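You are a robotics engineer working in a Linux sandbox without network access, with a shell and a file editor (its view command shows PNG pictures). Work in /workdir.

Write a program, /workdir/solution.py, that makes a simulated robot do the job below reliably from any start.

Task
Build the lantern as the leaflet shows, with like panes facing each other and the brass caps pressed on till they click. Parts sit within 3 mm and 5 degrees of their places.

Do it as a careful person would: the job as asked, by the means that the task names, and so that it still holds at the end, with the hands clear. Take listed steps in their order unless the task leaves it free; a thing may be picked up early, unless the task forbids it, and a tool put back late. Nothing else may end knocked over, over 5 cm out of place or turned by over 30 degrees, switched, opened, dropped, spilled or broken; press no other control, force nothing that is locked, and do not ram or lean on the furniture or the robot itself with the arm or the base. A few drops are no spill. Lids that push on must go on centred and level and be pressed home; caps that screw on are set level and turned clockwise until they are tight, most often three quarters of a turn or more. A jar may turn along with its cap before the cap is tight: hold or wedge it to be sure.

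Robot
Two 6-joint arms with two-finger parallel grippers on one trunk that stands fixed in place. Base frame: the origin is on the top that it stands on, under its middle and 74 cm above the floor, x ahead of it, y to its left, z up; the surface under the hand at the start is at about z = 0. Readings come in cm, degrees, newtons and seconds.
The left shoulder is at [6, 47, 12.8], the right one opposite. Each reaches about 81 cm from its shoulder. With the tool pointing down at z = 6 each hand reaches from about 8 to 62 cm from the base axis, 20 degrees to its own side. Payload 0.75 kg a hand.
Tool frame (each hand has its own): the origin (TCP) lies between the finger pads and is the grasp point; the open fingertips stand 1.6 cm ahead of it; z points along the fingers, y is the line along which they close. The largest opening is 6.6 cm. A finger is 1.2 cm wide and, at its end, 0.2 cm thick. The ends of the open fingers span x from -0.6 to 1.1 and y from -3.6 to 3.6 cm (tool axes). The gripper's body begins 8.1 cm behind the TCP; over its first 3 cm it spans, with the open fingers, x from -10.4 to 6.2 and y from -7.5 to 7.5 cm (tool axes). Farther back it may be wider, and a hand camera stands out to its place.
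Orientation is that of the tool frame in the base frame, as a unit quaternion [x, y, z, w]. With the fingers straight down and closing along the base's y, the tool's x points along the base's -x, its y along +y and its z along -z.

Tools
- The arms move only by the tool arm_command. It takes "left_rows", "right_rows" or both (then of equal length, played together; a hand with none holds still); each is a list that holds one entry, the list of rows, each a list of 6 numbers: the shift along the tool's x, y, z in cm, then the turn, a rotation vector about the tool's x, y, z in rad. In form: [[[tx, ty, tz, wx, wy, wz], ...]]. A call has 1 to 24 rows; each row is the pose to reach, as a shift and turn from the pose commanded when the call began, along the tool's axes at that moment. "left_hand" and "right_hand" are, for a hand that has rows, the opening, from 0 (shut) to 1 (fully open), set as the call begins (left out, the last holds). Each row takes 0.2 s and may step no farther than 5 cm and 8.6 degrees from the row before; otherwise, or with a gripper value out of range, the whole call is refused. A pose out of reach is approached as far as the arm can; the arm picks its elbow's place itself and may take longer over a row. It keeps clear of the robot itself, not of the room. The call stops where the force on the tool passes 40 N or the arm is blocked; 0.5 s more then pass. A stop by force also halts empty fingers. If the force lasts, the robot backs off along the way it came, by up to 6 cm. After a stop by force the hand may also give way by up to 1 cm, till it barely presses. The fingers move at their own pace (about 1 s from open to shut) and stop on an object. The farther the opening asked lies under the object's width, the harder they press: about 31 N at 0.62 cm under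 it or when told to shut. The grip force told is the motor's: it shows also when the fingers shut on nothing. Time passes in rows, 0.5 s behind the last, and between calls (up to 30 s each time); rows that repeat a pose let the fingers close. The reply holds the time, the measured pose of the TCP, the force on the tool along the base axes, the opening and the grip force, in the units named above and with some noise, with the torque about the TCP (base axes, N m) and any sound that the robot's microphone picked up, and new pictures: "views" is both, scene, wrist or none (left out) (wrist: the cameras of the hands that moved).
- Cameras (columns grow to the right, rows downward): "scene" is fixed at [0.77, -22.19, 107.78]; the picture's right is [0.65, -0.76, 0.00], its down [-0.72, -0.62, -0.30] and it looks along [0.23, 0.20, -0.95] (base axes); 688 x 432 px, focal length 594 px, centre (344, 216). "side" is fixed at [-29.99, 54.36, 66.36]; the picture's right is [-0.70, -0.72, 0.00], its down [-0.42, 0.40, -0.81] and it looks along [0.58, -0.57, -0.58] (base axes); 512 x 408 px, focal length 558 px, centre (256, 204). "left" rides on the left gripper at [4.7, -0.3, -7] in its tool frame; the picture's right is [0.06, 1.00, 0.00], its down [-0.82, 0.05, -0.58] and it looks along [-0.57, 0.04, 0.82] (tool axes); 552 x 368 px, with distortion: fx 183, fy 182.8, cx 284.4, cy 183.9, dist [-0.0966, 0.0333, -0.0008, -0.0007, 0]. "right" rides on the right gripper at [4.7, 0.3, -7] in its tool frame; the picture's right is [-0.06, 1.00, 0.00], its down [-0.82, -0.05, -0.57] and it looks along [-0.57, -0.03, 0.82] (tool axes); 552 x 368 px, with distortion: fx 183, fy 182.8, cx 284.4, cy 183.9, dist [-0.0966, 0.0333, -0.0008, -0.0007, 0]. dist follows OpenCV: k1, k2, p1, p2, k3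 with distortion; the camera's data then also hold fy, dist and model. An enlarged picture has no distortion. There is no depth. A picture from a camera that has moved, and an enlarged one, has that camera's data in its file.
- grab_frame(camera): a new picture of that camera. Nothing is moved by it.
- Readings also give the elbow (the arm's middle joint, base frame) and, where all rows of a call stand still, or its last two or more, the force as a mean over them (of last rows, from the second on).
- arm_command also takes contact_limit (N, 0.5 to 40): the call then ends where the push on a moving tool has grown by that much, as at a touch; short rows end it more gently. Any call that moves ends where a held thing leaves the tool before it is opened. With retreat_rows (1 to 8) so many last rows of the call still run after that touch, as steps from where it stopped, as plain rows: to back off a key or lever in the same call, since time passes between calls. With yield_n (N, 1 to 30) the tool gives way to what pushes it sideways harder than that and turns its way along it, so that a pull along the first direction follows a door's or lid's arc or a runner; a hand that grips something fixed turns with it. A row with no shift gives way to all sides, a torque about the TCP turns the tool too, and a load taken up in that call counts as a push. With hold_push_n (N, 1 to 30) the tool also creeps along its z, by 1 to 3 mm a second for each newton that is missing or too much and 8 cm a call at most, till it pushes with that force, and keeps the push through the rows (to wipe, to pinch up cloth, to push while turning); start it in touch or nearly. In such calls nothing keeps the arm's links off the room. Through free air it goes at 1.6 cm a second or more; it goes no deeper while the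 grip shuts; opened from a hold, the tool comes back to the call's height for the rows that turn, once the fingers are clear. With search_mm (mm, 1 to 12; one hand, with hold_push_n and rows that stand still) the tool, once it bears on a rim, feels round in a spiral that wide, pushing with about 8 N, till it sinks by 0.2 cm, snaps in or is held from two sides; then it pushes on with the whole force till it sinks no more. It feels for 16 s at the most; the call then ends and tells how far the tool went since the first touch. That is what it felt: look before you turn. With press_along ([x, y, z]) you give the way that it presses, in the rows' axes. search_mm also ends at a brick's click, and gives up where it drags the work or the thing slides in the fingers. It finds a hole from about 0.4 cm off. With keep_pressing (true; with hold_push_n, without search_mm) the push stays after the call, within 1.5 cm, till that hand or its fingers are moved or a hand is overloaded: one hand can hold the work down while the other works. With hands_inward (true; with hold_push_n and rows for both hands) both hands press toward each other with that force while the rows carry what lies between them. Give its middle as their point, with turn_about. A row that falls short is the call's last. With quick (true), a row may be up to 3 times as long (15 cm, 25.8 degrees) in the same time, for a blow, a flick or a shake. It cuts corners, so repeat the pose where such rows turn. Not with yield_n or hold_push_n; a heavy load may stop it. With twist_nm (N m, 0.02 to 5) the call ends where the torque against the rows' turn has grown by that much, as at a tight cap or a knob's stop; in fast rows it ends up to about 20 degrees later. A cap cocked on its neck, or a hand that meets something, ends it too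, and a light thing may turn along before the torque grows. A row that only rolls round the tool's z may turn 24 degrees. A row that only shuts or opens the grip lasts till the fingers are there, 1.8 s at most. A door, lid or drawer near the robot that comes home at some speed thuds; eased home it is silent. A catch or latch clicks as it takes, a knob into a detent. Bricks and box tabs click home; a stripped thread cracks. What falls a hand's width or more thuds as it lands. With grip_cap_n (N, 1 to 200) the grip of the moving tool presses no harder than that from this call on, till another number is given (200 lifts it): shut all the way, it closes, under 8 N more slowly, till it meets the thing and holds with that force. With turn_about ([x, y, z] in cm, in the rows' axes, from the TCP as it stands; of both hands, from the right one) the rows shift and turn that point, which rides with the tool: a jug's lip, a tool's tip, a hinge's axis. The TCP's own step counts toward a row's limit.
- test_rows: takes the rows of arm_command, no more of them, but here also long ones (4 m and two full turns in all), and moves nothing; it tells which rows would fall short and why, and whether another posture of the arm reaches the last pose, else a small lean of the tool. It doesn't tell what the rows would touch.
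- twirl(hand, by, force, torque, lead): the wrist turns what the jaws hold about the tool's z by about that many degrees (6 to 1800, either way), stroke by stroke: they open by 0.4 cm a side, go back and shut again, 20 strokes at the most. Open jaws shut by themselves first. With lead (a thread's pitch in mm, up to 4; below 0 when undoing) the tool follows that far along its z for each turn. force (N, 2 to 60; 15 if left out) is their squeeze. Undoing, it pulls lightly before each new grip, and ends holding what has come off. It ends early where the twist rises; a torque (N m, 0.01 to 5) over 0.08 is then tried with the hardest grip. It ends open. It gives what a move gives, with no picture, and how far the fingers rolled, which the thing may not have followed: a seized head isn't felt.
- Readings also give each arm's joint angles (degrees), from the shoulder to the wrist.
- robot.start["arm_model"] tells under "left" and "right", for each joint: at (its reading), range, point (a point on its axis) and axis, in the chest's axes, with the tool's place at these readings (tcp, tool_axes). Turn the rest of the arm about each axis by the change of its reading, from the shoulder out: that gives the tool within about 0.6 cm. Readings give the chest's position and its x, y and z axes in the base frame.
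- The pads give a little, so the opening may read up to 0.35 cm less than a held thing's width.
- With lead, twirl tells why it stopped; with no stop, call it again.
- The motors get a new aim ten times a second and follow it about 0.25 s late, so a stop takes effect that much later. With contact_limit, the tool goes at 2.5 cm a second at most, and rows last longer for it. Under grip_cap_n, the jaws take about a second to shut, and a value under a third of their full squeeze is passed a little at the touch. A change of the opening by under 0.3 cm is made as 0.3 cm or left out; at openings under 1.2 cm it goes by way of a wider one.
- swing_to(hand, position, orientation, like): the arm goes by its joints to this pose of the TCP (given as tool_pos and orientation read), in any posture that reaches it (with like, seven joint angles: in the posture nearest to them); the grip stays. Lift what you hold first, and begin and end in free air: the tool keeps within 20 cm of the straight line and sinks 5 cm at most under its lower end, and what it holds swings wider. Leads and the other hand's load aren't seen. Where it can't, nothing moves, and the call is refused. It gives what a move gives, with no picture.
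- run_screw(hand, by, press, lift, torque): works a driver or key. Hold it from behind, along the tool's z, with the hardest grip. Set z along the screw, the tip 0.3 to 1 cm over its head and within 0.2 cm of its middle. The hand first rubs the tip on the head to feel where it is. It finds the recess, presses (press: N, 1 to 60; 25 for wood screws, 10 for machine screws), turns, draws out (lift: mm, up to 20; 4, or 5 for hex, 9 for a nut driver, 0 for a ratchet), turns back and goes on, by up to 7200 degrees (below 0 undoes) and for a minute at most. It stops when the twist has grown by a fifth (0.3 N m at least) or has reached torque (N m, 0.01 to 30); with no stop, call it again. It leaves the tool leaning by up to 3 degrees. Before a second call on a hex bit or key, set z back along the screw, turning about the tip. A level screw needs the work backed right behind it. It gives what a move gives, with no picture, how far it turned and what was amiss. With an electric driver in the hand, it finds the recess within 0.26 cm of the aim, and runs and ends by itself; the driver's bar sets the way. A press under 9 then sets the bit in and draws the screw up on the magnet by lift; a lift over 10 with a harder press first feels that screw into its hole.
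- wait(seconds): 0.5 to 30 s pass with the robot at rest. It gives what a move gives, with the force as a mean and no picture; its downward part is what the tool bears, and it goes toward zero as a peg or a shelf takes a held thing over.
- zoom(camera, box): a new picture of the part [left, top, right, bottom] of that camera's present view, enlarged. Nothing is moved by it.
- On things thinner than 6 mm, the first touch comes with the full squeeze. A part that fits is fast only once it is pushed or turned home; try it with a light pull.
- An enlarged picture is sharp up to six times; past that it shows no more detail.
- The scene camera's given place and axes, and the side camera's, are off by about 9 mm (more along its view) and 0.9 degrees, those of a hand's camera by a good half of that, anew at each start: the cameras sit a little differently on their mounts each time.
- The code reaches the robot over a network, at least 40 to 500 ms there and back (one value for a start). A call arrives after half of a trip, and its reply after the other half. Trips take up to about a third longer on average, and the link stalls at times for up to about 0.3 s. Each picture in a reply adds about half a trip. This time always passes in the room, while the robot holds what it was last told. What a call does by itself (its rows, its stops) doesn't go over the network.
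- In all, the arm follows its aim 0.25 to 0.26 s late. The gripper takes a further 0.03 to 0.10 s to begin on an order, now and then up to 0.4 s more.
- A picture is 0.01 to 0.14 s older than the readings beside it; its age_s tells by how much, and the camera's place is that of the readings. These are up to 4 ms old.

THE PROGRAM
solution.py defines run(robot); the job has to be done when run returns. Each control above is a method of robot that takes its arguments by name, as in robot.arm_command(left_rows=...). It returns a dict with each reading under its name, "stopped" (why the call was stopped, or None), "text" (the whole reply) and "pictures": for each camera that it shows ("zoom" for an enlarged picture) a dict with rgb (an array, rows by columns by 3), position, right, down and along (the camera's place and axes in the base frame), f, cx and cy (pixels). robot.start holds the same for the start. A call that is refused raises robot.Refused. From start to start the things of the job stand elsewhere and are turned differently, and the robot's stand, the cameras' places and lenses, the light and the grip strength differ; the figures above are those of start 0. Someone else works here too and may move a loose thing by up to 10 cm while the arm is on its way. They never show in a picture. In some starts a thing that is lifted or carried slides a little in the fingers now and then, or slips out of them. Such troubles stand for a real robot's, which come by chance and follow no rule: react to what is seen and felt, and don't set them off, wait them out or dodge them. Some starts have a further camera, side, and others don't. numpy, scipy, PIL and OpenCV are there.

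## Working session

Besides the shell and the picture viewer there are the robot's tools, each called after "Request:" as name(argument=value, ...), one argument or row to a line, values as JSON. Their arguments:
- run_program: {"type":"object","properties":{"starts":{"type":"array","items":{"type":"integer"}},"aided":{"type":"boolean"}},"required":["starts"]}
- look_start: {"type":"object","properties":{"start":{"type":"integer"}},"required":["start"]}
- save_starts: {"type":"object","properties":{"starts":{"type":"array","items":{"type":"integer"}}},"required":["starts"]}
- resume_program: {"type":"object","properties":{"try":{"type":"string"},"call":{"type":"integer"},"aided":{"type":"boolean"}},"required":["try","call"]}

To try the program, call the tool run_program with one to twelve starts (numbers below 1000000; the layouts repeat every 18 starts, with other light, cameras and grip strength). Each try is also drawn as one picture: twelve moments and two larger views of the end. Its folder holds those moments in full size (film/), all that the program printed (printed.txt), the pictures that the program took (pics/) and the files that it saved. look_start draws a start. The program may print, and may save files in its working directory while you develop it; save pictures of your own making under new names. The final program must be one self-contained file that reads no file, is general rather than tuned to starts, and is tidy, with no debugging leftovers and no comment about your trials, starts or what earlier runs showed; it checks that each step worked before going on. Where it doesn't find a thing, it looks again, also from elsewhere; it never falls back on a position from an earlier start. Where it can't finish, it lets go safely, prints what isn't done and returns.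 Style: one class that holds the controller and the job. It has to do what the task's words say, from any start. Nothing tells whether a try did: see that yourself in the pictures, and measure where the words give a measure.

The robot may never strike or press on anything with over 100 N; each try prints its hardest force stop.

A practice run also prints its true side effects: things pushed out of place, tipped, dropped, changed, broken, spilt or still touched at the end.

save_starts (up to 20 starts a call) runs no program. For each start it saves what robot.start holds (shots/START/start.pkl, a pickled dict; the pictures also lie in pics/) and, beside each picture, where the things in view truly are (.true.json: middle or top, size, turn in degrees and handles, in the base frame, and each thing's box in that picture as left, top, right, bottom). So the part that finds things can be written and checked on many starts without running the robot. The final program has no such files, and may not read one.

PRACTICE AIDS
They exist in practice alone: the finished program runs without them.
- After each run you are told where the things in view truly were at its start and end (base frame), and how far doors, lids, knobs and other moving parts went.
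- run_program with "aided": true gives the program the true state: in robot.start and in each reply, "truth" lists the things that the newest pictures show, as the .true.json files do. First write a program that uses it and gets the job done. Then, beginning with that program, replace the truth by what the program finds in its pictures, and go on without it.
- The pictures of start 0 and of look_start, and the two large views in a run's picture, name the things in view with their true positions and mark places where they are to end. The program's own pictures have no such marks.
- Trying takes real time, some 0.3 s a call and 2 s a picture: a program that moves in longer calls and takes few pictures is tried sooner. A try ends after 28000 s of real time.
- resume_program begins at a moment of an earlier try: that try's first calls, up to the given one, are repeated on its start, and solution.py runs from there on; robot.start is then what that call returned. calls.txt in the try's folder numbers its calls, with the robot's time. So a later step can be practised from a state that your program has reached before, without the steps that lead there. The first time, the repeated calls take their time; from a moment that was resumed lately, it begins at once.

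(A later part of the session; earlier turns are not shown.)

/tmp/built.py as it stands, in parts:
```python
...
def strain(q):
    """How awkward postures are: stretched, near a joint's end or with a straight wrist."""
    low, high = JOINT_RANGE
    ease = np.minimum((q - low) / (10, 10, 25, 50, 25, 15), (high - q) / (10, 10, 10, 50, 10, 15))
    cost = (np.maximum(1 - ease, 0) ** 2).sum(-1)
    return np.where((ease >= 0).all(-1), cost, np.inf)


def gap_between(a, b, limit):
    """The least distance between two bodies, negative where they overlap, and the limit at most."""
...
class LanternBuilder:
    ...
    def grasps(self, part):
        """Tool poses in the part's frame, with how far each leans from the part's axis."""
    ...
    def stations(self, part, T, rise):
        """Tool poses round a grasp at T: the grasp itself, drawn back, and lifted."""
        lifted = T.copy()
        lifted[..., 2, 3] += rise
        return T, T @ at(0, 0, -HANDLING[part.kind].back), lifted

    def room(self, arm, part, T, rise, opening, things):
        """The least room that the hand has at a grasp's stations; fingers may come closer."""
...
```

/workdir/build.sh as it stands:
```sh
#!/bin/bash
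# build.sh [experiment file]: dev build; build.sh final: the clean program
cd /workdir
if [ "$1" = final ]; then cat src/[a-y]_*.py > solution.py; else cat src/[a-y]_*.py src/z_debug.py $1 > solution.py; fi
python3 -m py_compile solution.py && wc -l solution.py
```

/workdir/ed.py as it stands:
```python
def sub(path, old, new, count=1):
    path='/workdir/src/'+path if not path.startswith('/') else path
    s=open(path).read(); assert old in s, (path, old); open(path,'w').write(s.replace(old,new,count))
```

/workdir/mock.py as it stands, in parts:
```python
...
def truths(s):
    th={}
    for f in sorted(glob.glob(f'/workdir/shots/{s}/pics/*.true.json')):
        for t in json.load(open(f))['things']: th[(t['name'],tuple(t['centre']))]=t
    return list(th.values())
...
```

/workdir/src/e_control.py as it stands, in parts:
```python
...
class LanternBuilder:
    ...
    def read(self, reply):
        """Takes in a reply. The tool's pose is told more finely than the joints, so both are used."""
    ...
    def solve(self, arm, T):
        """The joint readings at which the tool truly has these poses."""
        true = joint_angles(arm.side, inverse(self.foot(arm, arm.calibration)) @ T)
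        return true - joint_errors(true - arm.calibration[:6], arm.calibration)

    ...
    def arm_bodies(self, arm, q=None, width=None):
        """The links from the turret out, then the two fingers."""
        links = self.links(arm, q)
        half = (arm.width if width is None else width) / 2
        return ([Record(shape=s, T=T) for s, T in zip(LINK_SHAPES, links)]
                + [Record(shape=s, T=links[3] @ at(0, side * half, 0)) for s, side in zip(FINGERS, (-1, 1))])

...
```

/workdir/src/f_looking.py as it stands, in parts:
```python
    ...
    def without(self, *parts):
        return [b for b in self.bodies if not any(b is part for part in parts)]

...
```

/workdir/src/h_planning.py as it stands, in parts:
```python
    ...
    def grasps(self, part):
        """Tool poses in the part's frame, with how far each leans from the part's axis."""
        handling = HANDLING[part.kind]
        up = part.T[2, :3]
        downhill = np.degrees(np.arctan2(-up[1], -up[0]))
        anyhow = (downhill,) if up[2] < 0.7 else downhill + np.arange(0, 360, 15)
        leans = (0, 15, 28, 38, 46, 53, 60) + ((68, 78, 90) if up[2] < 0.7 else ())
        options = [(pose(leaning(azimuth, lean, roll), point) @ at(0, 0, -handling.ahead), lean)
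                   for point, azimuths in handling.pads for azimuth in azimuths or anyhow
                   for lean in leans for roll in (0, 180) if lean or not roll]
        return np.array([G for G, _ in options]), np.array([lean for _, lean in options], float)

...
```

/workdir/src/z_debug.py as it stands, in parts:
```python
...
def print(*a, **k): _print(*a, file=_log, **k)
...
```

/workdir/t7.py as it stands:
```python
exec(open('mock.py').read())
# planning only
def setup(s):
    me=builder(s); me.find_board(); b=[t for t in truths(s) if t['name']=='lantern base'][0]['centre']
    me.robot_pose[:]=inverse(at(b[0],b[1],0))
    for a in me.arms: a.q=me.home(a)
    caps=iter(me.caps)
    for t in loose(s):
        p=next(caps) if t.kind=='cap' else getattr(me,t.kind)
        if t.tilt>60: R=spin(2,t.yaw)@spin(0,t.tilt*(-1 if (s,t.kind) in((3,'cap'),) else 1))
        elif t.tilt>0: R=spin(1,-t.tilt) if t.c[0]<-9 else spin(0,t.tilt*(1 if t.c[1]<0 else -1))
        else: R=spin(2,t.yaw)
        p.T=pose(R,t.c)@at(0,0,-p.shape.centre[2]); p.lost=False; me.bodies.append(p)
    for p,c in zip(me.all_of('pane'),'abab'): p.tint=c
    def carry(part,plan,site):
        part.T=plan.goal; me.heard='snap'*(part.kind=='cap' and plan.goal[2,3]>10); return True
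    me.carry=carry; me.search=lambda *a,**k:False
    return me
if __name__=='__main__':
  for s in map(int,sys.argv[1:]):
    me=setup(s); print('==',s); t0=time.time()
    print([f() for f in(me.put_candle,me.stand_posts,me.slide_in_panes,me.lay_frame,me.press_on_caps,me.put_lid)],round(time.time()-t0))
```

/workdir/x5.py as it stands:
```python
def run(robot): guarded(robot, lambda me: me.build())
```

```bash
cd /workdir && cat src/j_job.py src/y_run.py src/z_debug.py mock.py ed.py
```

```text
    # ------------------------------------------------------------ getting a part to its site

    def site(self, part, where, doubts=(), sink=None, over=0.0):
        """A place for a part: its pose, what that depends on, and how high the part comes in."""
        sink = HANDLING[part.kind].sink if sink is None else sink
        return Record(where=where, doubts=list(doubts), sink=sink, rise=sink + over + 1.2)

    def plan_to(self, part, site, start=None):
        return self.plan(part, self.turns(part, site.where()), site.rise, start)

    def stopovers(self, part):
        """Free places where the part can be put down to be taken afresh, the handiest first."""
        if part.kind == "post":
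            poses = [T @ at(0, 0, 0, yaw) for T in POST_RACK for yaw in SQUARE]
        elif part.kind in ROUND:
            places = sorted(itertools.product(range(-22, 6, 2), range(-36, 37, 2)),
                            key=lambda p: np.hypot(p[0] + 6, abs(p[1]) - 20) + 0.1 * abs(p[1] - part.T[1, 3]))
            poses = [at(x, y, floor_under(np.array([[x, y, 2.0]]), self.bodies)[0]) for x, y in places]
        else:
            poses = PANE_RACK if part.kind == "pane" else [FRAME_REST]
        others, found = [b for b in self.without(part) if b.kind not in ("table", "board")], []
        for T in poses:
            body = Record(shape=part.shape, T=T)
            if part.kind in ROUND:
                floor = floor_under(apply(T, ring(part.shape.radius + 1.5, 3, sides=12)), self.bodies)
                if np.ptp(floor) > 0.05 or any(np.linalg.norm((T - F)[:3, 3]) < 7 for F in found + [part.T]):
                    continue
            if least_gap([body], others, 3.0) >= 3.0:
                found.append(T)
            if len(found) == (6 if part.kind in ROUND else 16):
                break
        return found

    def rearrange(self, part, site, limit=np.inf):
        """Puts a part down from where it is easier to take to its site. Tells whether it tried."""
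        stops = [self.site(part, T.copy, sink=RACK_DEPTH) for T in self.stopovers(part)]
        options = []
        for stop in stops:
            second = self.plan_to(part, site, stop.where())
            first = second and second.cost < limit and self.plan_to(part, stop)
            if first:
                options.append((first.cost + second.cost, first, stop))
        if not options and part.kind in ("cap", "candle") and part.T[2, 2] < 0.7:
            for stop, heading in itertools.product(stops[:3], (0, 45, -45)):
                lying = stop.where() @ at(0, 0, HANDLING[part.kind].width / 2, heading) @ pose(spin(1, -90))
                stop = self.site(part, lying.copy, sink=RACK_DEPTH)
                first = self.plan_to(part, stop)
                if first:
                    options.append((first.cost + abs(heading) / 90, first, stop))
        if options:
            _, plan, stop = min(options, key=lambda option: option[0])
            print("REARRANGE", part.kind, part.T[:3, 3], stop.where()[:3, 3], stop.where()[:3, 2], plan.arm.name, round(plan.cost, 2), plan.grasp[:3, 2].round(2))
            self.carry(part, plan, stop)
        return bool(options)

    def fit(self, part, site):
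        """Takes a part to its site, by way of another place if no single grasp will do."""
        for _ in range(8):
            if part.lost and not self.search(part, part.haunts):
                return False
            if self.is_at(part, site):
                break
            plan = self.plan_to(part, site)
            print("FIT", part.kind, part.T[:3, 3], plan and (plan.arm.name, round(plan.cost, 2), plan.grasp[:3, 2].round(2), plan.grasp[:3, 0].round(2)))
            if (plan is None or plan.cost > 4) and self.rearrange(part, site, plan.cost - 1.5 if plan else np.inf):
                continue
            if plan is None:
                part.lost, part.haunts = True, [part.T]
            elif self.carry(part, plan, site) or (part.kind == "cap" and self.snapped()):
                break
        else:
            return False
        part.placed, part.lost = True, False
        return True

    # ------------------------------------------------------------ the sites in the lantern

    def base_doubt(self):
        return [(self.base, spread((0.08, 0.08, 0.01), (0.03, 0.03, 0.5)))]

    def post_doubts(self, corners):
        return [(self.posts[corner], spread((0.04, 0.04, 0.02), (0.3, 0.3, 1.5))) for corner in corners]

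    def frame_doubt(self):
        return [(self.frame, spread((0.06, 0.06, 0.03), (0.2, 0.2, 0.5)))]

    def socket_site(self, post, corner):
        """A post's place, with its grooves facing its neighbours."""
        T = at(*POST_PITCH * np.array(corner), BASE_HEIGHT, 90 + 90 * CORNERS.index(corner))
        return self.site(post, lambda: self.base.T @ T, self.base_doubt())

    def groove_site(self, pane, corners):
        posts = [self.posts[corner] for corner in corners]

        def where():
            ends = [apply(a.T, (0, 0, POST_HEIGHT)) + 0.8 * max(a.T[:3, 0], -a.T[:3, 1], key=(b.T - a.T)[:3, 3].dot)
                    for a, b in (posts, posts[::-1])]
            x, y, _ = ends[1] - ends[0]
            return at(*np.mean(ends, 0)[:2], self.base.T[2, 3] + BASE_HEIGHT, np.degrees(np.arctan2(y, x)))

        return self.site(pane, where, self.base_doubt() + self.post_doubts(corners), over=PIN_HEIGHT - 0.5)

    def pin_site(self, cap, corner):
        return self.site(cap, lambda: at(*apply(self.posts[corner].T, (0, 0, POST_HEIGHT + FRAME_HEIGHT))),
                         self.base_doubt() + self.frame_doubt() + self.post_doubts([corner]))

    # ------------------------------------------------------------ the leaflet's steps

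    def get_ready(self):
        """Finds the kit, calibrates both arms on it and finds the loose parts."""
        self.find_board()
        for arm in self.arms:
            self.take_aim(arm, arm.q + (0, -4, 0, 0, 0, 0))
        for arm in self.arms:
            self.travel(arm, self.home(arm), 5.0, FULL_OPENING)
        views = []
        for arm in self.arms:
            views += self.calibrate(arm)
            if len(arm.sightings) < 5:
                return False
            if arm is self.arms[0]:
                self.robot_pose[:] = self.robot_pose @ at(*arm.calibration[8:10], 0)
                arm.calibration[8:10] = 0
        views = [view for view in views if view.match > 0.5] + next(self.overviews())
        panes = sorted(self.all_of("pane"), key=lambda pane: self.tint_share(pane, views, "teal")
                       - self.tint_share(pane, views, "orange"))
        for pane, tint in zip(panes, ("orange", "orange", "teal", "teal")):
            pane.tint = tint
        for part in (self.lid, self.candle, *self.caps):
            self.search(part, views=views)
        return True

    def make_room(self):
        """Moves caps and lid away that could hardly be taken once the lantern stands."""
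        for part in (self.lid, *self.caps):
            if part.lost or np.linalg.norm((part.T - self.base.T)[:2, 3]) > 19:
                continue
            top = self.base.T @ at(0, 0, BASE_HEIGHT + POST_HEIGHT + FRAME_HEIGHT)
            site, now = self.site(part, top.copy), self.bodies
            self.bodies = [b for b in now if b.kind not in ("post", "pane", "frame")] + [Record(shape=LANTERN, T=self.base.T)]
            plan = self.plan_to(part, site)
            self.bodies = now
            print("ROOM", part.kind, part.T[:3, 3], plan and round(plan.cost, 2))
            if plan is None or plan.cost > 2.5:
                self.rearrange(part, site)

    def put_candle(self):
        recess = at(0, 0, BASE_HEIGHT - RECESS_DEPTH)
        return self.fit(self.candle, self.site(self.candle, lambda: self.base.T @ recess, self.base_doubt()))

    def stand_posts(self):
        for corner in ((1, -1), (-1, -1), (1, 1), (-1, 1)):
            self.make_room()
            posts = [post for post in self.all_of("post") if not post.placed]
            plans = [self.plan_to(post, self.socket_site(post, corner)) for post in posts]
            post = self.posts[corner] = posts[np.argmin([plan.cost if plan else 99 - p.T[1, 3] for p, plan in zip(posts, plans)])]
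            if not self.fit(post, self.socket_site(post, corner)):
                return False
        return True

    def slide_in_panes(self):
        """Goes round the lantern, taking the two colours in turn."""
        last = None
        for corners in (((-1, 1), (1, 1)), ((1, -1), (1, 1)), ((-1, -1), (1, -1)), ((-1, -1), (-1, 1))):
            pane = max((p for p in self.all_of("pane") if not p.placed and p.tint != last), key=lambda p: p.T[1, 3])
            if not self.fit(pane, self.groove_site(pane, corners)):
                return False
            last = pane.tint
        return True

    def lay_frame(self):
        def where():
            middle = np.mean([apply(post.T, (0, 0, POST_HEIGHT + 1.5)) for post in self.posts.values()], 0)
            return pose(self.base.T[:3, :3], (*middle[:2], self.base.T[2, 3] + BASE_HEIGHT + POST_HEIGHT))

        return self.fit(self.frame, self.site(self.frame, where, self.base_doubt() + self.post_doubts(CORNERS)))

    def press_on_cap(self, cap, corner):
        site, self.heard = self.pin_site(cap, corner), ""
        for _ in range(4):
            if not self.snapped() and self.fit(cap, site) and not self.snapped():
                self.press(cap, site)
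                cap.placed = self.snapped() or self.sits(cap, site)
            if self.snapped():
                cap.T, cap.lost = self.target_of(cap, site), False
                return True
            if cap.lost and cap.T is None:
                break
        return False

    def press_on_caps(self):
        costs = {}
        for (k, cap), corner in itertools.product(enumerate(self.caps), CORNERS):
            plan = not cap.lost and self.plan_to(cap, self.pin_site(cap, corner))
            costs[k, corner] = min(plan.cost, 6) if plan else 6
        corners = min(itertools.permutations(CORNERS), key=lambda order: sum(costs[pair] for pair in enumerate(order)))
        return all([self.press_on_cap(self.caps[k], corner) for k, corner in sorted(enumerate(corners), key=costs.get)])

    def put_lid(self):
        hole = at(0, 0, FRAME_HEIGHT - PLUG_HEIGHT)
        return self.fit(self.lid, self.site(self.lid, lambda: self.frame.T @ hole,
                                            self.base_doubt() + self.frame_doubt(), over=1.5))

    def build(self):
        steps = [("find the kit", self.get_ready), ("set the candle in the base", self.put_candle),
                 ("stand the posts", self.stand_posts), ("slide in the panes", self.slide_in_panes),
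                 ("lay the top frame on", self.lay_frame), ("press the caps on", self.press_on_caps),
                 ("put the lid on", self.put_lid)]
        while steps and steps[0][1]():
            steps.pop(0)
        for arm in self.arms:
            self.travel(arm, self.home(arm))
        print("Not done: " + ", ".join(name for name, _ in steps) + "." if steps else "The lantern is built.")


def run(robot):
    LanternBuilder(robot).build()

# ======== development hooks
import pickle, time, os, traceback, copy
np.set_printoptions(precision=2, suppress=True, linewidth=200)
DBG = Record(n=0, clock=0, me=None, save=True)
def overlay(view, bodies, sc=1, step=4, col=(0, 255, 0), im=None):
    if im is None: im = cv2.resize(view.rgb[:, :, ::-1], None, fx=sc, fy=sc, interpolation=cv2.INTER_CUBIC)
    for b in bodies:
        p, d = visible_edges(view, b, bodies, step)
        for u in project(view, apply(b.T, p)) * sc: im[int(u[1]), int(u[0])] = col
    return im
def deg6(o): return np.r_[o[:3], np.degrees(o[3:])]
def slim(v):
    return Record(**{k: x for k, x in vars(v).items() if k not in ('maps', 'image')})
_adjust = adjust
def adjust(views, bodies, free, *a, **k):
    _adjust(views, bodies, free, *a, **k)
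    if not DBG.save: return
    DBG.n += 1
    os.makedirs('ov', exist_ok=True)
    print('  [%d] t=%.0f' % (DBG.n, DBG.clock), ' '.join('%s %.2f/%d d%.2f' % (v.name, v.match, v.count, np.linalg.norm(offset(v.T, v.prior)[:3])) for v in views),
          '|', ' '.join('%s %.2f/%d %s' % (b.kind, b.match, b.count, deg6(offset(b.T, b.prior))) for b in free))
    cv2.imwrite('ov/%03d.jpg' % DBG.n, np.hstack([cv2.copyMakeBorder(overlay(v, bodies), 0, max(w.size[1] for w in views) - v.size[1], 0, 0, 0) for v in views]), [cv2.IMWRITE_JPEG_QUALITY, 92, cv2.IMWRITE_JPEG_SAMPLING_FACTOR, cv2.IMWRITE_JPEG_SAMPLING_FACTOR_444])
_read = LanternBuilder.read
def read(self, reply):
    DBG.clock = reply['clock']; DBG.last = reply
    extra = [l for l in reply['text'].split('\n') if l.strip() and not (l.startswith(('left_', 'right_', 'chest', 'clock')) or 'joints allow' in l)]
    if reply['stopped'] or extra: print('  !! t=%.0f' % DBG.clock, reply['stopped'], extra)
    _read(self, reply)
LanternBuilder.read = read
def quiet(name):
    f = getattr(LanternBuilder, name)
    def g(self, *a, **k):
        old, DBG.save = DBG.save, False
        try: return f(self, *a, **k)
        finally: DBG.save = old
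    setattr(LanternBuilder, name, g)
quiet('find_board')
import sys
_log = open('log.txt', 'w', buffering=1)
_print = print
def print(*a, **k): _print(*a, file=_log, **k)
def add_truth(me):
    th = me.robot.start['truth']; b = np.array([t for t in th if t['name'] == 'lantern base'][0]['centre']) * [1, 1, 0]
    for t in th:
        k = t['name'].split()[-1]
        if k in ROUND and t['tilt'] < 45: me.add(k, at(*(np.array(t['centre']) - b - UP * t['size'][2] / 2)))
def dump(me, name='state.pkl', **more):
    more.update(board_colours=me.board_colours)
    pickle.dump(dict(bodies=me.bodies, arms=me.arms, robot_pose=me.robot_pose, cameras=me.cameras, **more), open(name, 'wb'))

def tell_truth(me, body):
    th = DBG.truth
    if not th: return
    o = DBG.origin
    near = [t for t in th if t['name'].split()[-1] == body.kind]
    if not near: return
    c = apply(body.T, body.shape.centre)
    t = min(near, key=lambda t: np.linalg.norm(np.array(t['centre']) - o - c))
    print('      truth', body.kind, np.array(t['centre']) - o, 'yaw', t['yaw'], 'tilt', t['tilt'], '| est', c, 'yaw %.1f tilt %.1f' % (np.degrees(np.arctan2(body.T[1, 0], body.T[0, 0])), angle_between(body.T[:3, 2], UP)))
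DBG.truth = None
_look = LanternBuilder.look
def look(self, *a, **k):
    zoom = self.robot.zoom
    def z(**kw):
        r = zoom(**kw); DBG.truth = r.get('truth'); DBG.clock = r.get('clock', DBG.clock); return r
    self.robot = Record(start=self.robot.start, zoom=z, real=self.robot)
    try: return _look(self, *a, **k)
    finally: self.robot = self.robot.real
LanternBuilder.look = look
_measure = LanternBuilder.measure
def measure(self, views, doubts):
    _measure(self, views, doubts)
    if DBG.save and doubts: tell_truth(self, doubts[0][0])
LanternBuilder.measure = measure
def traced(name):
    f = getattr(LanternBuilder, name)
    def g(self, *a, **k):
        t0, c0 = DBG.clock, time.process_time()
        r = f(self, *a, **k)
        print('  <%s> t=%.0f..%.0f cpu %.1f -> %s' % (name, t0, DBG.clock, time.process_time() - c0, r if isinstance(r, (bool, float, np.bool_, type(None))) else '.'))
        return r
    setattr(LanternBuilder, name, g)
for _n in ('take', 'put', 'sits', 'settle', 'travel', 'post_hand', 'examine'): traced(_n)

_likeliest = LanternBuilder.likeliest
def likeliest(self, part, views, guesses, doubt):
    old, DBG.save = DBG.save, False
    try: s = _likeliest(self, part, views, guesses, doubt)
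    finally: DBG.save = old
    if DBG.save:
        print('   likeliest', part.kind, len(guesses), 'score %.2f tint %.2f' % (s, self.tint_share(part, views)), apply(part.T, part.shape.centre), part.T[:3, 2], [v.name for v in views])
        DBG.n += 1
        if len(guesses) > 1: pickle.dump(dict(views=[slim(v) for v in views], guesses=guesses, doubt=doubt, part=part, bodies=self.bodies, colours=self.board_colours), open('ov/like%03d.pkl' % DBG.n, 'wb'))
        else: cv2.imwrite('ov/%03d_%s.jpg' % (DBG.n, part.kind), np.hstack([cv2.copyMakeBorder(overlay(v, [part]), 0, max(w.size[1] for w in views) - v.size[1], 0, 0, 0) for v in views]), [cv2.IMWRITE_JPEG_QUALITY, 92, cv2.IMWRITE_JPEG_SAMPLING_FACTOR, cv2.IMWRITE_JPEG_SAMPLING_FACTOR_444])
    return s
LanternBuilder.likeliest = likeliest

class Counting:
    def __init__(self, robot, n=0): self.real, self.start, self.Refused = robot, robot.start, robot.Refused; DBG.calls = n
    def __getattr__(self, name):
        f = getattr(self.real, name)
        def g(**k):
            DBG.calls += 1; return f(**k)
        return g
def snapshot(me):
    os.makedirs('st', exist_ok=True)
    pickle.dump({k: v for k, v in vars(me).items() if k != 'robot'}, open('st/%04d.pkl' % DBG.calls, 'wb')); print('STATE', DBG.calls, 't=%.0f' % DBG.clock)
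def restore(robot, run, n):
    me = LanternBuilder.__new__(LanternBuilder); vars(me).update(pickle.load(open('/workdir/runs/%s/st/%04d.pkl' % (run, n), 'rb')))
    me.robot = Counting(robot, n); return me
_fit = LanternBuilder.fit
def fit(self, part, site):
    if DBG.save: snapshot(self)
    return _fit(self, part, site)
LanternBuilder.fit = fit
for _n in ('press', 'search', 'fit'): traced(_n)
def guarded(robot, job, me=None):
    me = me or LanternBuilder(Counting(robot)); t0 = time.process_time()
    th = robot.start.get('truth')
    if th:
        b = [t for t in th if t['name'] == 'lantern base']
        DBG.origin = np.array(b[0]['centre'] if b else inverse(me.robot_pose)[:3, 3].round(1)) * [1, 1, 0]
    try: job(me)
    except Exception: traceback.print_exc(file=_log); _print('EXC')
    finally:
        snapshot(me); L = open('log.txt').read()
        _print([l for l in L.split('\n') if l.startswith(('Not done', 'The lantern'))], 'snaps', L.count('heard: snap'), 'cpu %.0f' % (time.process_time() - t0))
# kinematic stand-in for the robot, for planner tests
import pickle,json,glob,time,sys,os
src=''.join(open(f).read() for f in sorted(glob.glob('/workdir/src/[a-y]_*.py')))
exec(compile(src,'built','exec')); open('/tmp/built.py','w').write(src)
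np.set_printoptions(precision=2,suppress=True,linewidth=200)
def truths(s):
    th={}
    for f in sorted(glob.glob(f'/workdir/shots/{s}/pics/*.true.json')):
        for t in json.load(open(f))['things']: th[(t['name'],tuple(t['centre']))]=t
    return list(th.values())
def overlay(view,bodies,sc=1,step=4,col=(0,255,0),im=None):
    if im is None: im=cv2.resize(view.rgb[:,:,::-1],None,fx=sc,fy=sc,interpolation=cv2.INTER_CUBIC)
    for b in bodies:
        p,d=visible_edges(view,b,bodies,step)
        for u in project(view,apply(b.T,p))*sc: im[int(u[1]),int(u[0])]=col
    return im
def tile(ims,cols):
    h=max(i.shape[0] for i in ims); w=max(i.shape[1] for i in ims)
    out=np.zeros((h*((len(ims)+cols-1)//cols),w*cols,3),np.uint8)
    for k,i in enumerate(ims): out[k//cols*h:k//cols*h+i.shape[0],k%cols*w:k%cols*w+i.shape[1]]=i
    return out
def deg6(o): return np.r_[o[:3],np.degrees(o[3:])]
def fatten(v):
    v.image=cv2.GaussianBlur(np.sqrt(v.rgb.astype(np.float32)+4),(0,0),0.7); v.maps={}; return v
def builder(s):
    return LanternBuilder(Record(start=pickle.load(open(f'/workdir/shots/{s%18}/start.pkl','rb'))))
def loose(s):
    th=truths(s%18); b=np.array([t for t in th if t['name']=='lantern base'][0]['centre'])*[1,1,0]
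    L=[Record(kind=t['name'].split()[-1],c=np.array(t['centre'])-b,tilt=t['tilt'],yaw=t['yaw']) for t in th if t['name'] in('battery candle','brass cap','lantern lid')]
    if s%18==15: L.append(Record(kind='cap',c=np.array([44.4,-32.7,1.0])-b,tilt=0,yaw=0))
    return L
def sub(path, old, new, count=1):
    path='/workdir/src/'+path if not path.startswith('/') else path
    s=open(path).read(); assert old in s, (path, old); open(path,'w').write(s.replace(old,new,count))
```

```bash
cd /workdir && sed -i "s/'snap'\*(part.kind=='cap' and plan.goal\[2,3\]>10)/'snap'*bool(part.kind=='cap' and plan.goal[2,3]>10)/" t7.py && (timeout 560 python3 t7.py 0 1 2 3 4 5 6 7 8 > v/p0.txt 2>&1 & timeout 560 python3 t7.py 9 10 11 12 13 14 15 16 17 > v/p1.txt 2>&1; wait); cat v/p0.txt v/p1.txt | awk '/^==/||/None/||/REARR/||/^\[/||/Error/ {print; next} /^FIT/ { if (match($0,/\(.(left|right)., (np.float64\()?([0-9.]+)/,m) && m[3]>2.5) print }' | cut -c1-170
```

```text
== 0
ROOM cap [12.4  0.2  1.4] None
REARRANGE cap [12.4  0.2  1.4] [-18. -18.   0.] [0. 0. 1.] right 0.9 [ 0.  0. -1.]
[True, True, True, True, True, True] 82
== 1
[True, True, True, True, True, True] 64
== 2
FIT post [ 8.5 36.   3.2] None
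REARRANGE post [ 8.5 36.   3.2] [ 8.5 36.   3.2] [0. 0. 1.] left 0.0 [ 0.  0. -1.]
[True, True, True, True, True, True] 58
== 3
FIT post [ 8.5 36.   3.2] None
REARRANGE post [ 8.5 36.   3.2] [ 8.5 36.   3.2] [0. 0. 1.] left 0.0 [ 0.  0. -1.]
FIT cap [  9.37 -46.4    0.88] ('right', np.float64(2.99), array([ 0. ,  0.8, -0.6]), array([-0. ,  0.6,  0.8]))
[True, True, True, True, True, True]== 9
[True, True, True, True, True, True] 59
== 10
FIT cap [-18.42 -15.61   0.9 ] ('right', np.float64(3.48), array([ 0.  , -0.93, -0.37]), array([-0.  ,  0.37, -0.93]))
[True, True, True, True, True, True] 40
== 11
[True, True, True, True, True, True] 46
== 12
FIT cap [ -3.31 -45.58   0.88] ('right', np.float64(2.67), array([ 0.  , -0.72, -0.69]), array([ 0.  , -0.69,  0.72]))
[True, True, True, True, True, True] 52
== 13
FIT post [ 8.5 36.   3.2] None
REARRANGE post [ 8.5 36.   3.2] [ 8.5 36.   3.2] [0. 0. 1.] left 0.0 [ 0.  0. -1.]
FIT cap [-21.   -23.93   0.9 ] ('right', np.float64(2.82), array([ 0.  , -0.72, -0.69]), array([ 0.  , -0.69,  0.72]))
[True, True, True, True, True, True] 71
== 14
FIT post [ 8.5 36.   3.2] None
REARRANGE post [ 8.5 36.   3.2] [ 8.5 36.   3.2] [0. 0. 1.] left 0.0 [ 0.  0. -1.]
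[True, True, True, True, True, True] 50
== 15
[True, True, True, True, True, True] 55
== 16
FIT post [ 8.5 36.   3.2] None
REARRANGE post [ 8.5 36.   3.2] [ 8.5 36.   3.2] [0. 0. 1.] left 0.0 [ 0.  0. -1.]
[True, True, True, True, True, True] 56
== 17
FIT candle [16.55 24.85  2.  ] None
ROOM cap [13.9  3.2  1.4] None
REARRANGE cap [13.9  3.2  1.4] [-10.  -14.    1.4] [0. 0. 1.] right 1.28 [ 0.   -0.26 -0.97]
ROOM cap [11.2 -3.9  1.4] None
REARRANGE cap [11.2 -3.9  1.4] [ -2.  -26.    1.4] [0. 0. 1.] right 0.87 [-0. -0. -1.]
FIT post [ 8.5 36.   3.2] None
REARRANGE post [ 8.5 36.   3.2] [ 8.5 36.   3.2] [0. 0. 1.] left 0.0 [ 0.  0. -1.]
```

```bash
cd /workdir && (timeout 560 python3 -u t7.py 4 5 6 7 8 > v/p0.txt 2>&1 &) ; python3 - <<'E'
import json,glob
exec(open('mock.py').read())
for t in truths(17): print(t['name'],t['centre'],t['size'],t['yaw'],t['tilt'])
print(glob.glob('shots/17/pics/*'))
E
```

```text
battery candle [53.0, 17.0, 2.0] [4.0, 4.0, 5.9] 93.0 90
grooved post [42.0, 28.0, 8.8] [2.2, 2.2, 14.4] -90.0 0
grooved post [42.0, 21.5, 8.8] [2.2, 2.2, 14.4] -90.0 0
grooved post [42.0, 15.0, 8.8] [2.2, 2.2, 14.4] -90.0 0
grooved post [42.0, 8.5, 8.8] [2.2, 2.2, 14.4] -90.0 0
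orange resin pane [41.0, -24.5, 6.6] [8.7, 0.6, 10.4] 0.0 0
teal resin pane [41.0, -30.7, 6.6] [8.7, 0.6, 10.4] 0.0 0
orange resin pane [41.0, -36.9, 6.6] [8.7, 0.6, 10.4] 0.0 0
teal resin pane [41.0, -43.1, 6.6] [8.7, 0.6, 10.4] 0.0 0
lantern top frame [28.0, 20.0, 3.0] [13.6, 13.6, 1.4] -90.0 0
lantern lid [23.5, -44.0, 3.5] [7.4, 7.4, 4.2] 167.0 0
brass cap [47.4, -4.8, 2.4] [1.8, 1.8, 2.0] 162.0 0
brass cap [28.9, 2.2, 2.5] [1.8, 1.8, 2.0] 88.0 8
brass cap [18.0, -28.0, 0.9] [1.8, 1.8, 2.0] -89.0 90
brass cap [44.7, -11.9, 2.4] [1.8, 1.8, 2.0] 14.0 0
lantern base [33.5, -8.0, 2.9] [14.0, 14.0, 2.6] -90.0 0
['shots/17/pics/000_scene.png', 'shots/17/pics/000_left.json', 'shots/17/pics/000_left.png', 'shots/17/pics/000_side.true.json', 'shots/17/pics/000_scene.json', 'shots/17/pics/000_scene.true.json', 'shots/17/pics/000_right.true.json', 'shots/17/pics/000_right.png', 'shots/17/pics/000_left.true.json', 'shots/17/pics/000_side.json', 'shots/17/pics/000_right.json', 'shots/17/pics/000_side.png']
```

View /workdir/shots/17/pics/000_scene.png

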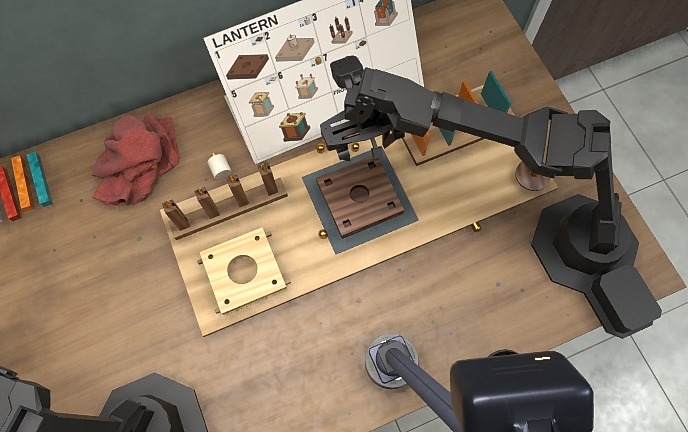

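View /workdir/shots/17/pics/000_side.png

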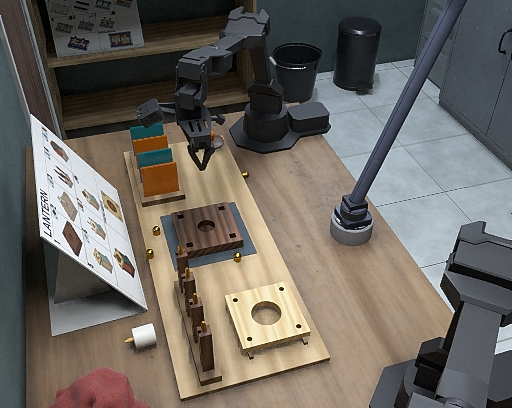

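```bash
cd /workdir && cat > t12.py <<'E'
exec(open('t7.py').read().split("if __name__")[0])
me=setup(17); c=me.candle
print(me.leaflet.T)
G,L=me.grasps(c)
for arm in me.arms:
  for g,l in zip(G,L):
    T=c.T@g
    st=[strain(me.solve(arm,S)) for S in me.stations(c,T,3.1)]
    if np.isfinite(st).all():
        parts=me.arm_bodies(arm,me.solve(arm,T),6.4)
        gaps=[(b.kind,k,round(gap_between(p,b,3),1)) for b in me.without(c) for k,p in enumerate(parts) if k>=2 and gap_between(p,b,3)<1.5]
        print(arm.name,l,T[:3,2],T[:3,0],np.round(st,2),round(me.room(arm,c,T,3.1,6.4,me.without(c)),2),gaps)
E
python3 t12.py
```

```text
[[ 1.   -0.03  0.01 17.61]
 [ 0.03  1.    0.   -2.99]
 [-0.01 -0.    1.    0.02]
 [ 0.    0.    0.    1.  ]]
left 90.0 [ 0.  0. -1.] [-1.   -0.05 -0.  ] [0.   0.01 0.  ] -0.18 [('table', 4, np.float64(0.9)), ('table', 5, np.float64(0.9)), ('leaflet', 3, np.float64(-0.2)), ('leaflet', 4, np.float64(1.2))]
left 90.0 [ 0.  0. -1.] [1.   0.05 0.  ] [0.   0.01 0.  ] -1.52 [('post', 3, np.float64(-1.5)), ('post', 3, np.float64(1.5)), ('table', 4, np.float64(0.9)), ('table', 5, np.float64(0.9)), ('leaflet', 3, np.float64(0.1)), ('leaflet', 5, np.float64(1.2))]
```

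```bash
cd /workdir && python3 - <<'E'
from ed import sub
sub('h_planning.py','''        anyhow = (downhill,) if up[2] < 0.7 else downhill + np.arange(0, 360, 15)
        leans = (0, 15, 28, 38, 46, 53, 60) + ((68, 78, 90) if up[2] < 0.7 else ())''','''        lying = up[2] < 0.7
        anyhow = downhill + (np.array([0, -10, 10]) if lying else np.arange(0, 360, 15))
        leans = (0, 15, 28, 38, 46, 53, 60) + ((68, 78, 90, 100, 112, 125) if lying else ())''')
E
python3 t12.py; sleep 200; cat v/p0.txt | awk '/^==/||/None/||/REARR/||/^\[/||/Error/ {print; next} /^FIT/ { if (match($0,/\(.(left|right)., (np.float64\()?([0-9.]+)/,m) && m[3]>2.5) print }' | cut -c1-170
```

```text
[[ 1.   -0.03  0.01 17.61]
 [ 0.03  1.    0.   -2.99]
 [-0.01 -0.    1.    0.02]
 [ 0.    0.    0.    1.  ]]
left 90.0 [ 0.  0. -1.] [-1.   -0.05 -0.  ] [0.   0.01 0.  ] -0.18 [('table', 4, np.float64(0.9)), ('table', 5, np.float64(0.9)), ('leaflet', 3, np.float64(-0.2)), ('leaflet', 4, np.float64(1.2))]
left 90.0 [ 0.  0. -1.] [1.   0.05 0.  ] [0.   0.01 0.  ] -1.52 [('post', 3, np.float64(-1.5)), ('post', 3, np.float64(1.5)), ('table', 4, np.float64(0.9)), ('table', 5, np.float64(0.9)), ('leaflet', 3, np.float64(0.1)), ('leaflet', 5, np.float64(1.2))]
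left 100.0 [ 0.17  0.01 -0.98] [-0.98 -0.05 -0.17] [0. 0. 0.] 0.51 [('table', 4, np.float64(0.9)), ('table', 5, np.float64(0.9)), ('leaflet', 3, np.float64(0.5)), ('leaflet', 4, np.float64(1.3))]
left 100.0 [ 0.17  0.01 -0.98] [0.98 0.05 0.17] [0. 0. 0.] -2.02 [('post', 3, np.float64(-2.0)), ('post', 3, np.float64(1.5)), ('table', 4, np.float64(0.9)), ('table', 5, np.float64(0.9)), ('leaflet', 3, np.float64(0.9)), ('leaflet', 5, np.float64(1.4))]
left 112.0 [ 0.37  0.02 -0.93] [-0.93 -0.05 -0.37] [0. 0. 0.] 0.27 [('post', 3, np.float64(0.3)), ('table', 4, np.float64(0.8)), ('table', 5, np.float64(0.8)), ('leaflet', 4, np.float64(1.4))]
left 112.0 [ 0.37  0.02 -0.93] [0.93 0.05 0.37] [0. 0. 0.] -2.13 [('post', 3, np.float64(-2.1)), ('post', 3, np.float64(0.7)), ('table', 4, np.float64(0.8)), ('table', 5, np.float64(0.8))]
left 125.0 [ 0.57  0.03 -0.82] [-0.82 -0.04 -0.57] [0. 0. 0.] -1.25 [('post', 3, np.float64(1.4)), ('post', 2, np.float64(0.5)), ('post', 3, np.float64(-1.2)), ('post', 2, np.float64(1.0)), ('post', 3, np.float64(0.7)), ('table', 4, np.float64(0.8)), ('table', 5, np.float64(0.8))]
left 125.0 [ 0.57  0.03 -0.82] [0.82 0.04 0.57] [0. 0. 0.] -2.54 [('board', 3, np.float64(1.2)), ('post', 3, np.float64(0.8)), ('post', 2, np.float64(0.5)), ('post', 3, np.float64(-2.5)), ('post', 2, np.float64(1.0)), ('post', 3, np.float64(0.2)), ('table', 4, np.float64(0.8)), ('table', 5, np.float64(0.8))]
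left 78.0 [-0.2  -0.18 -0.96] [-0.98 -0.02  0.2 ] [0.05 0.46 0.14] 0.97 [('table', 4, np.float64(1.4)), ('table', 5, np.float64(0.3)), ('leaflet', 3, np.float64(1.2))]
left 78.0 [-0.2  -0.18 -0.96] [ 0.98  0.02 -0.2 ] [0.05 0.46 0.14] 0.51 [('post', 3, np.float64(0.7)), ('post', 3, np.float64(0.5)), ('table', 4, np.float64(0.3)), ('table', 5, np.float64(1.4)), ('leaflet', 3, np.float64(1.2))]
left 90.0 [ 0.01 -0.17 -0.98] [-1.   -0.05 -0.  ] [0. 0. 0.] 1.07 [('table', 5, np.float64(0.4)), ('leaflet', 3, np.float64(1.2))]
left 90.0 [ 0.01 -0.17 -0.98] [1.   0.05 0.  ] [0. 0. 0.] -0.58 [('post', 3, np.float64(-0.4)), ('post', 3, np.float64(-0.6)), ('table', 4, np.float64(0.4)), ('leaflet', 3, np.float64(1.2))]
left 100.0 [ 0.18 -0.16 -0.97] [-0.98 -0.08 -0.17] [0. 0. 0.] 0.98 [('table', 4, np.float64(1.4)), ('table', 5, np.float64(0.3)), ('leaflet', 3, np.float64(1.2))]
left 100.0 [ 0.18 -0.16 -0.97] [0.98 0.08 0.17] [0. 0. 0.] -0.68 [('post', 3, np.float64(-0.7)), ('post', 3, np.float64(-0.6)), ('table', 4, np.float64(0.3)), ('table', 5, np.float64(1.4))]
left 112.0 [ 0.38 -0.14 -0.91] [-0.92 -0.11 -0.37] [0. 0. 0.] 0.44 [('post', 3, np.float64(0.4)), ('post', 3, np.float64(1.2)), ('table', 4, np.float64(1.4)), ('table', 5, np.float64(0.2))]
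left 112.0 [ 0.38 -0.14 -0.91] [0.92 0.11 0.37] [0. 0. 0.] -0.91 [('post', 3, np.float64(-0.9)), ('post', 3, np.float64(-0.4)), ('table', 4, np.float64(0.2)), ('table', 5, np.float64(1.4))]
left 125.0 [ 0.58 -0.11 -0.81] [-0.81 -0.14 -0.56] [0.17 0.08 0.07] -1.2 [('post', 3, np.float64(1.4)), ('post', 2, np.float64(1.4)), ('post', 3, np.float64(-0.5)), ('post', 2, np.float64(-0.4)), ('post', 3, np.float64(-1.2)), ('table', 4, np.float64(1.4)), ('table', 5, np.float64(0.2))]
left 125.0 [ 0.58 -0.11 -0.81] [0.81 0.14 0.56] [0.17 0.08 0.07] -1.38 [('board', 3, np.float64(0.8)), ('board', 4, np.float64(1.3)), ('post', 3, np.float64(0.8)), ('post', 2, np.float64(1.4)), ('post', 3, np.float64(-1.2)), ('post', 2, np.float64(-0.4)), ('post', 3, np.float64(-1.4)), ('table', 4, np.float64(0.2)), ('table', 5, np.float64(1.4))]
left 90.0 [-0.01  0.17 -0.98] [-1.   -0.05 -0.  ] [0.13 1.06 0.3 ] -1.5 [('table', 4, np.float64(0.4)), ('leaflet', 3, np.float64(-1.5)), ('leaflet', 4, np.float64(-0.0))]
left 90.0 [-0.01  0.17 -0.98] [1.   0.05 0.  ] [0.13 1.06 0.3 ] -1.47 [('post', 3, np.float64(-1.5)), ('table', 5, np.float64(0.4)), ('leaflet', 3, np.float64(-0.8)), ('leaflet', 5, np.float64(-0.0))]
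left 100.0 [ 0.16  0.18 -0.97] [-0.99 -0.02 -0.17] [0. 0. 0.] -0.21 [('table', 4, np.float64(0.3)), ('table', 5, np.float64(1.4)), ('leaflet', 3, np.float64(-0.2)), ('leaflet', 4, np.float64(0.2))]
left 100.0 [ 0.16  0.18 -0.97] [0.99 0.02 0.17] [0. 0. 0.] -1.78 [('post', 3, np.float64(-1.8)), ('table', 4, np.float64(1.4)), ('table', 5, np.float64(0.3)), ('leaflet', 3, np.float64(0.6)), ('leaflet', 5, np.float64(0.4))]
left 112.0 [ 0.37  0.18 -0.91] [-0.93  0.02 -0.37] [0. 0. 0.] 0.29 [('post', 3, np.float64(0.3)), ('table', 4, np.float64(0.2)), ('table', 5, np.float64(1.4)), ('leaflet', 4, np.float64(0.6))]
left 112.0 [ 0.37  0.18 -0.91] [ 0.93 -0.02  0.37] [0. 0. 0.] -1.61 [('post', 3, np.float64(1.4)), ('post', 3, np.float64(-1.6)), ('table', 4, np.float64(1.4)), ('table', 5, np.float64(0.2)), ('leaflet', 5, np.float64(0.8))]
left 125.0 [ 0.57  0.17 -0.81] [-0.82  0.06 -0.56] [0. 0. 0.] -1.27 [('board', 3, np.float64(1.3)), ('post', 3, np.float64(1.4)), ('post', 2, np.float64(-0.4)), ('post', 3, np.float64(-1.3)), ('post', 3, np.float64(0.8)), ('table', 4, np.float64(0.2)), ('table', 5, np.float64(1.4)), ('leaflet', 4, np.float64(1.1))]
left 125.0 [ 0.57  0.17 -0.81] [ 0.82 -0.06  0.56] [0. 0. 0.] -2.78 [('board', 3, np.float64(0.7)), ('board', 5, np.float64(1.5)), ('post', 3, np.float64(0.8)), ('post', 2, np.float64(-0.4)), ('post', 3, np.float64(-2.8)), ('post', 3, np.float64(0.2)), ('table', 4, np.float64(1.4)), ('table', 5, np.float64(0.2)), ('leaflet', 5, np.float64(1.2))]
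== 4
ROOM cap [11.3 -0.5  1.4] None
REARRANGE cap [11.3 -0.5  1.4] [-18. -18.   0.] [0. 0. 1.] right 0.87 [-0. -0. -1.]
[True, True, True, True, True, True] 65
== 5
FIT candle [-17.56  -3.76   2.  ] None
REARRANGE candle [-17.56  -3.76   2.  ] [ -8.  -18.    3.4] [-1.  0.  0.] right 2.17 [ 0. -1.  0.]
ROOM cap [10.5  7.   1.4] None
REARRANGE cap [10.5  7.   1.4] [-18.  26.   0.] [0. 0. 1.] left 1.09 [-0.  0. -1.]
[True, True, True, True, True, True] 95
== 6
ROOM cap [10.9  3.   1.4] None
REARRANGE cap [10.9  3.   1.4] [-10.  -14.    1.4] [0. 0. 1.] right 0.98 [ 0. -0. -1.]
FIT post [ 8.5 36.   3.2] None
REARRANGE post [ 8.5 36.   3.2] [ 8.5 36.   3.2] [0. 0. 1.] left 0.0 [ 0.  0. -1.]
[True, True, True, True, True, True] 77
== 7
FIT post [ 8.5 36.   3.2] None
REARRANGE post [ 8.5 36.   3.2] [ 8.5 36.   3.2] [0. 0. 1.] left 0.0 [ 0.  0. -1.]
```

```bash
cd /workdir && pkill -f t7.py; ./build.sh x5.py
```

```text
1927 solution.py
```

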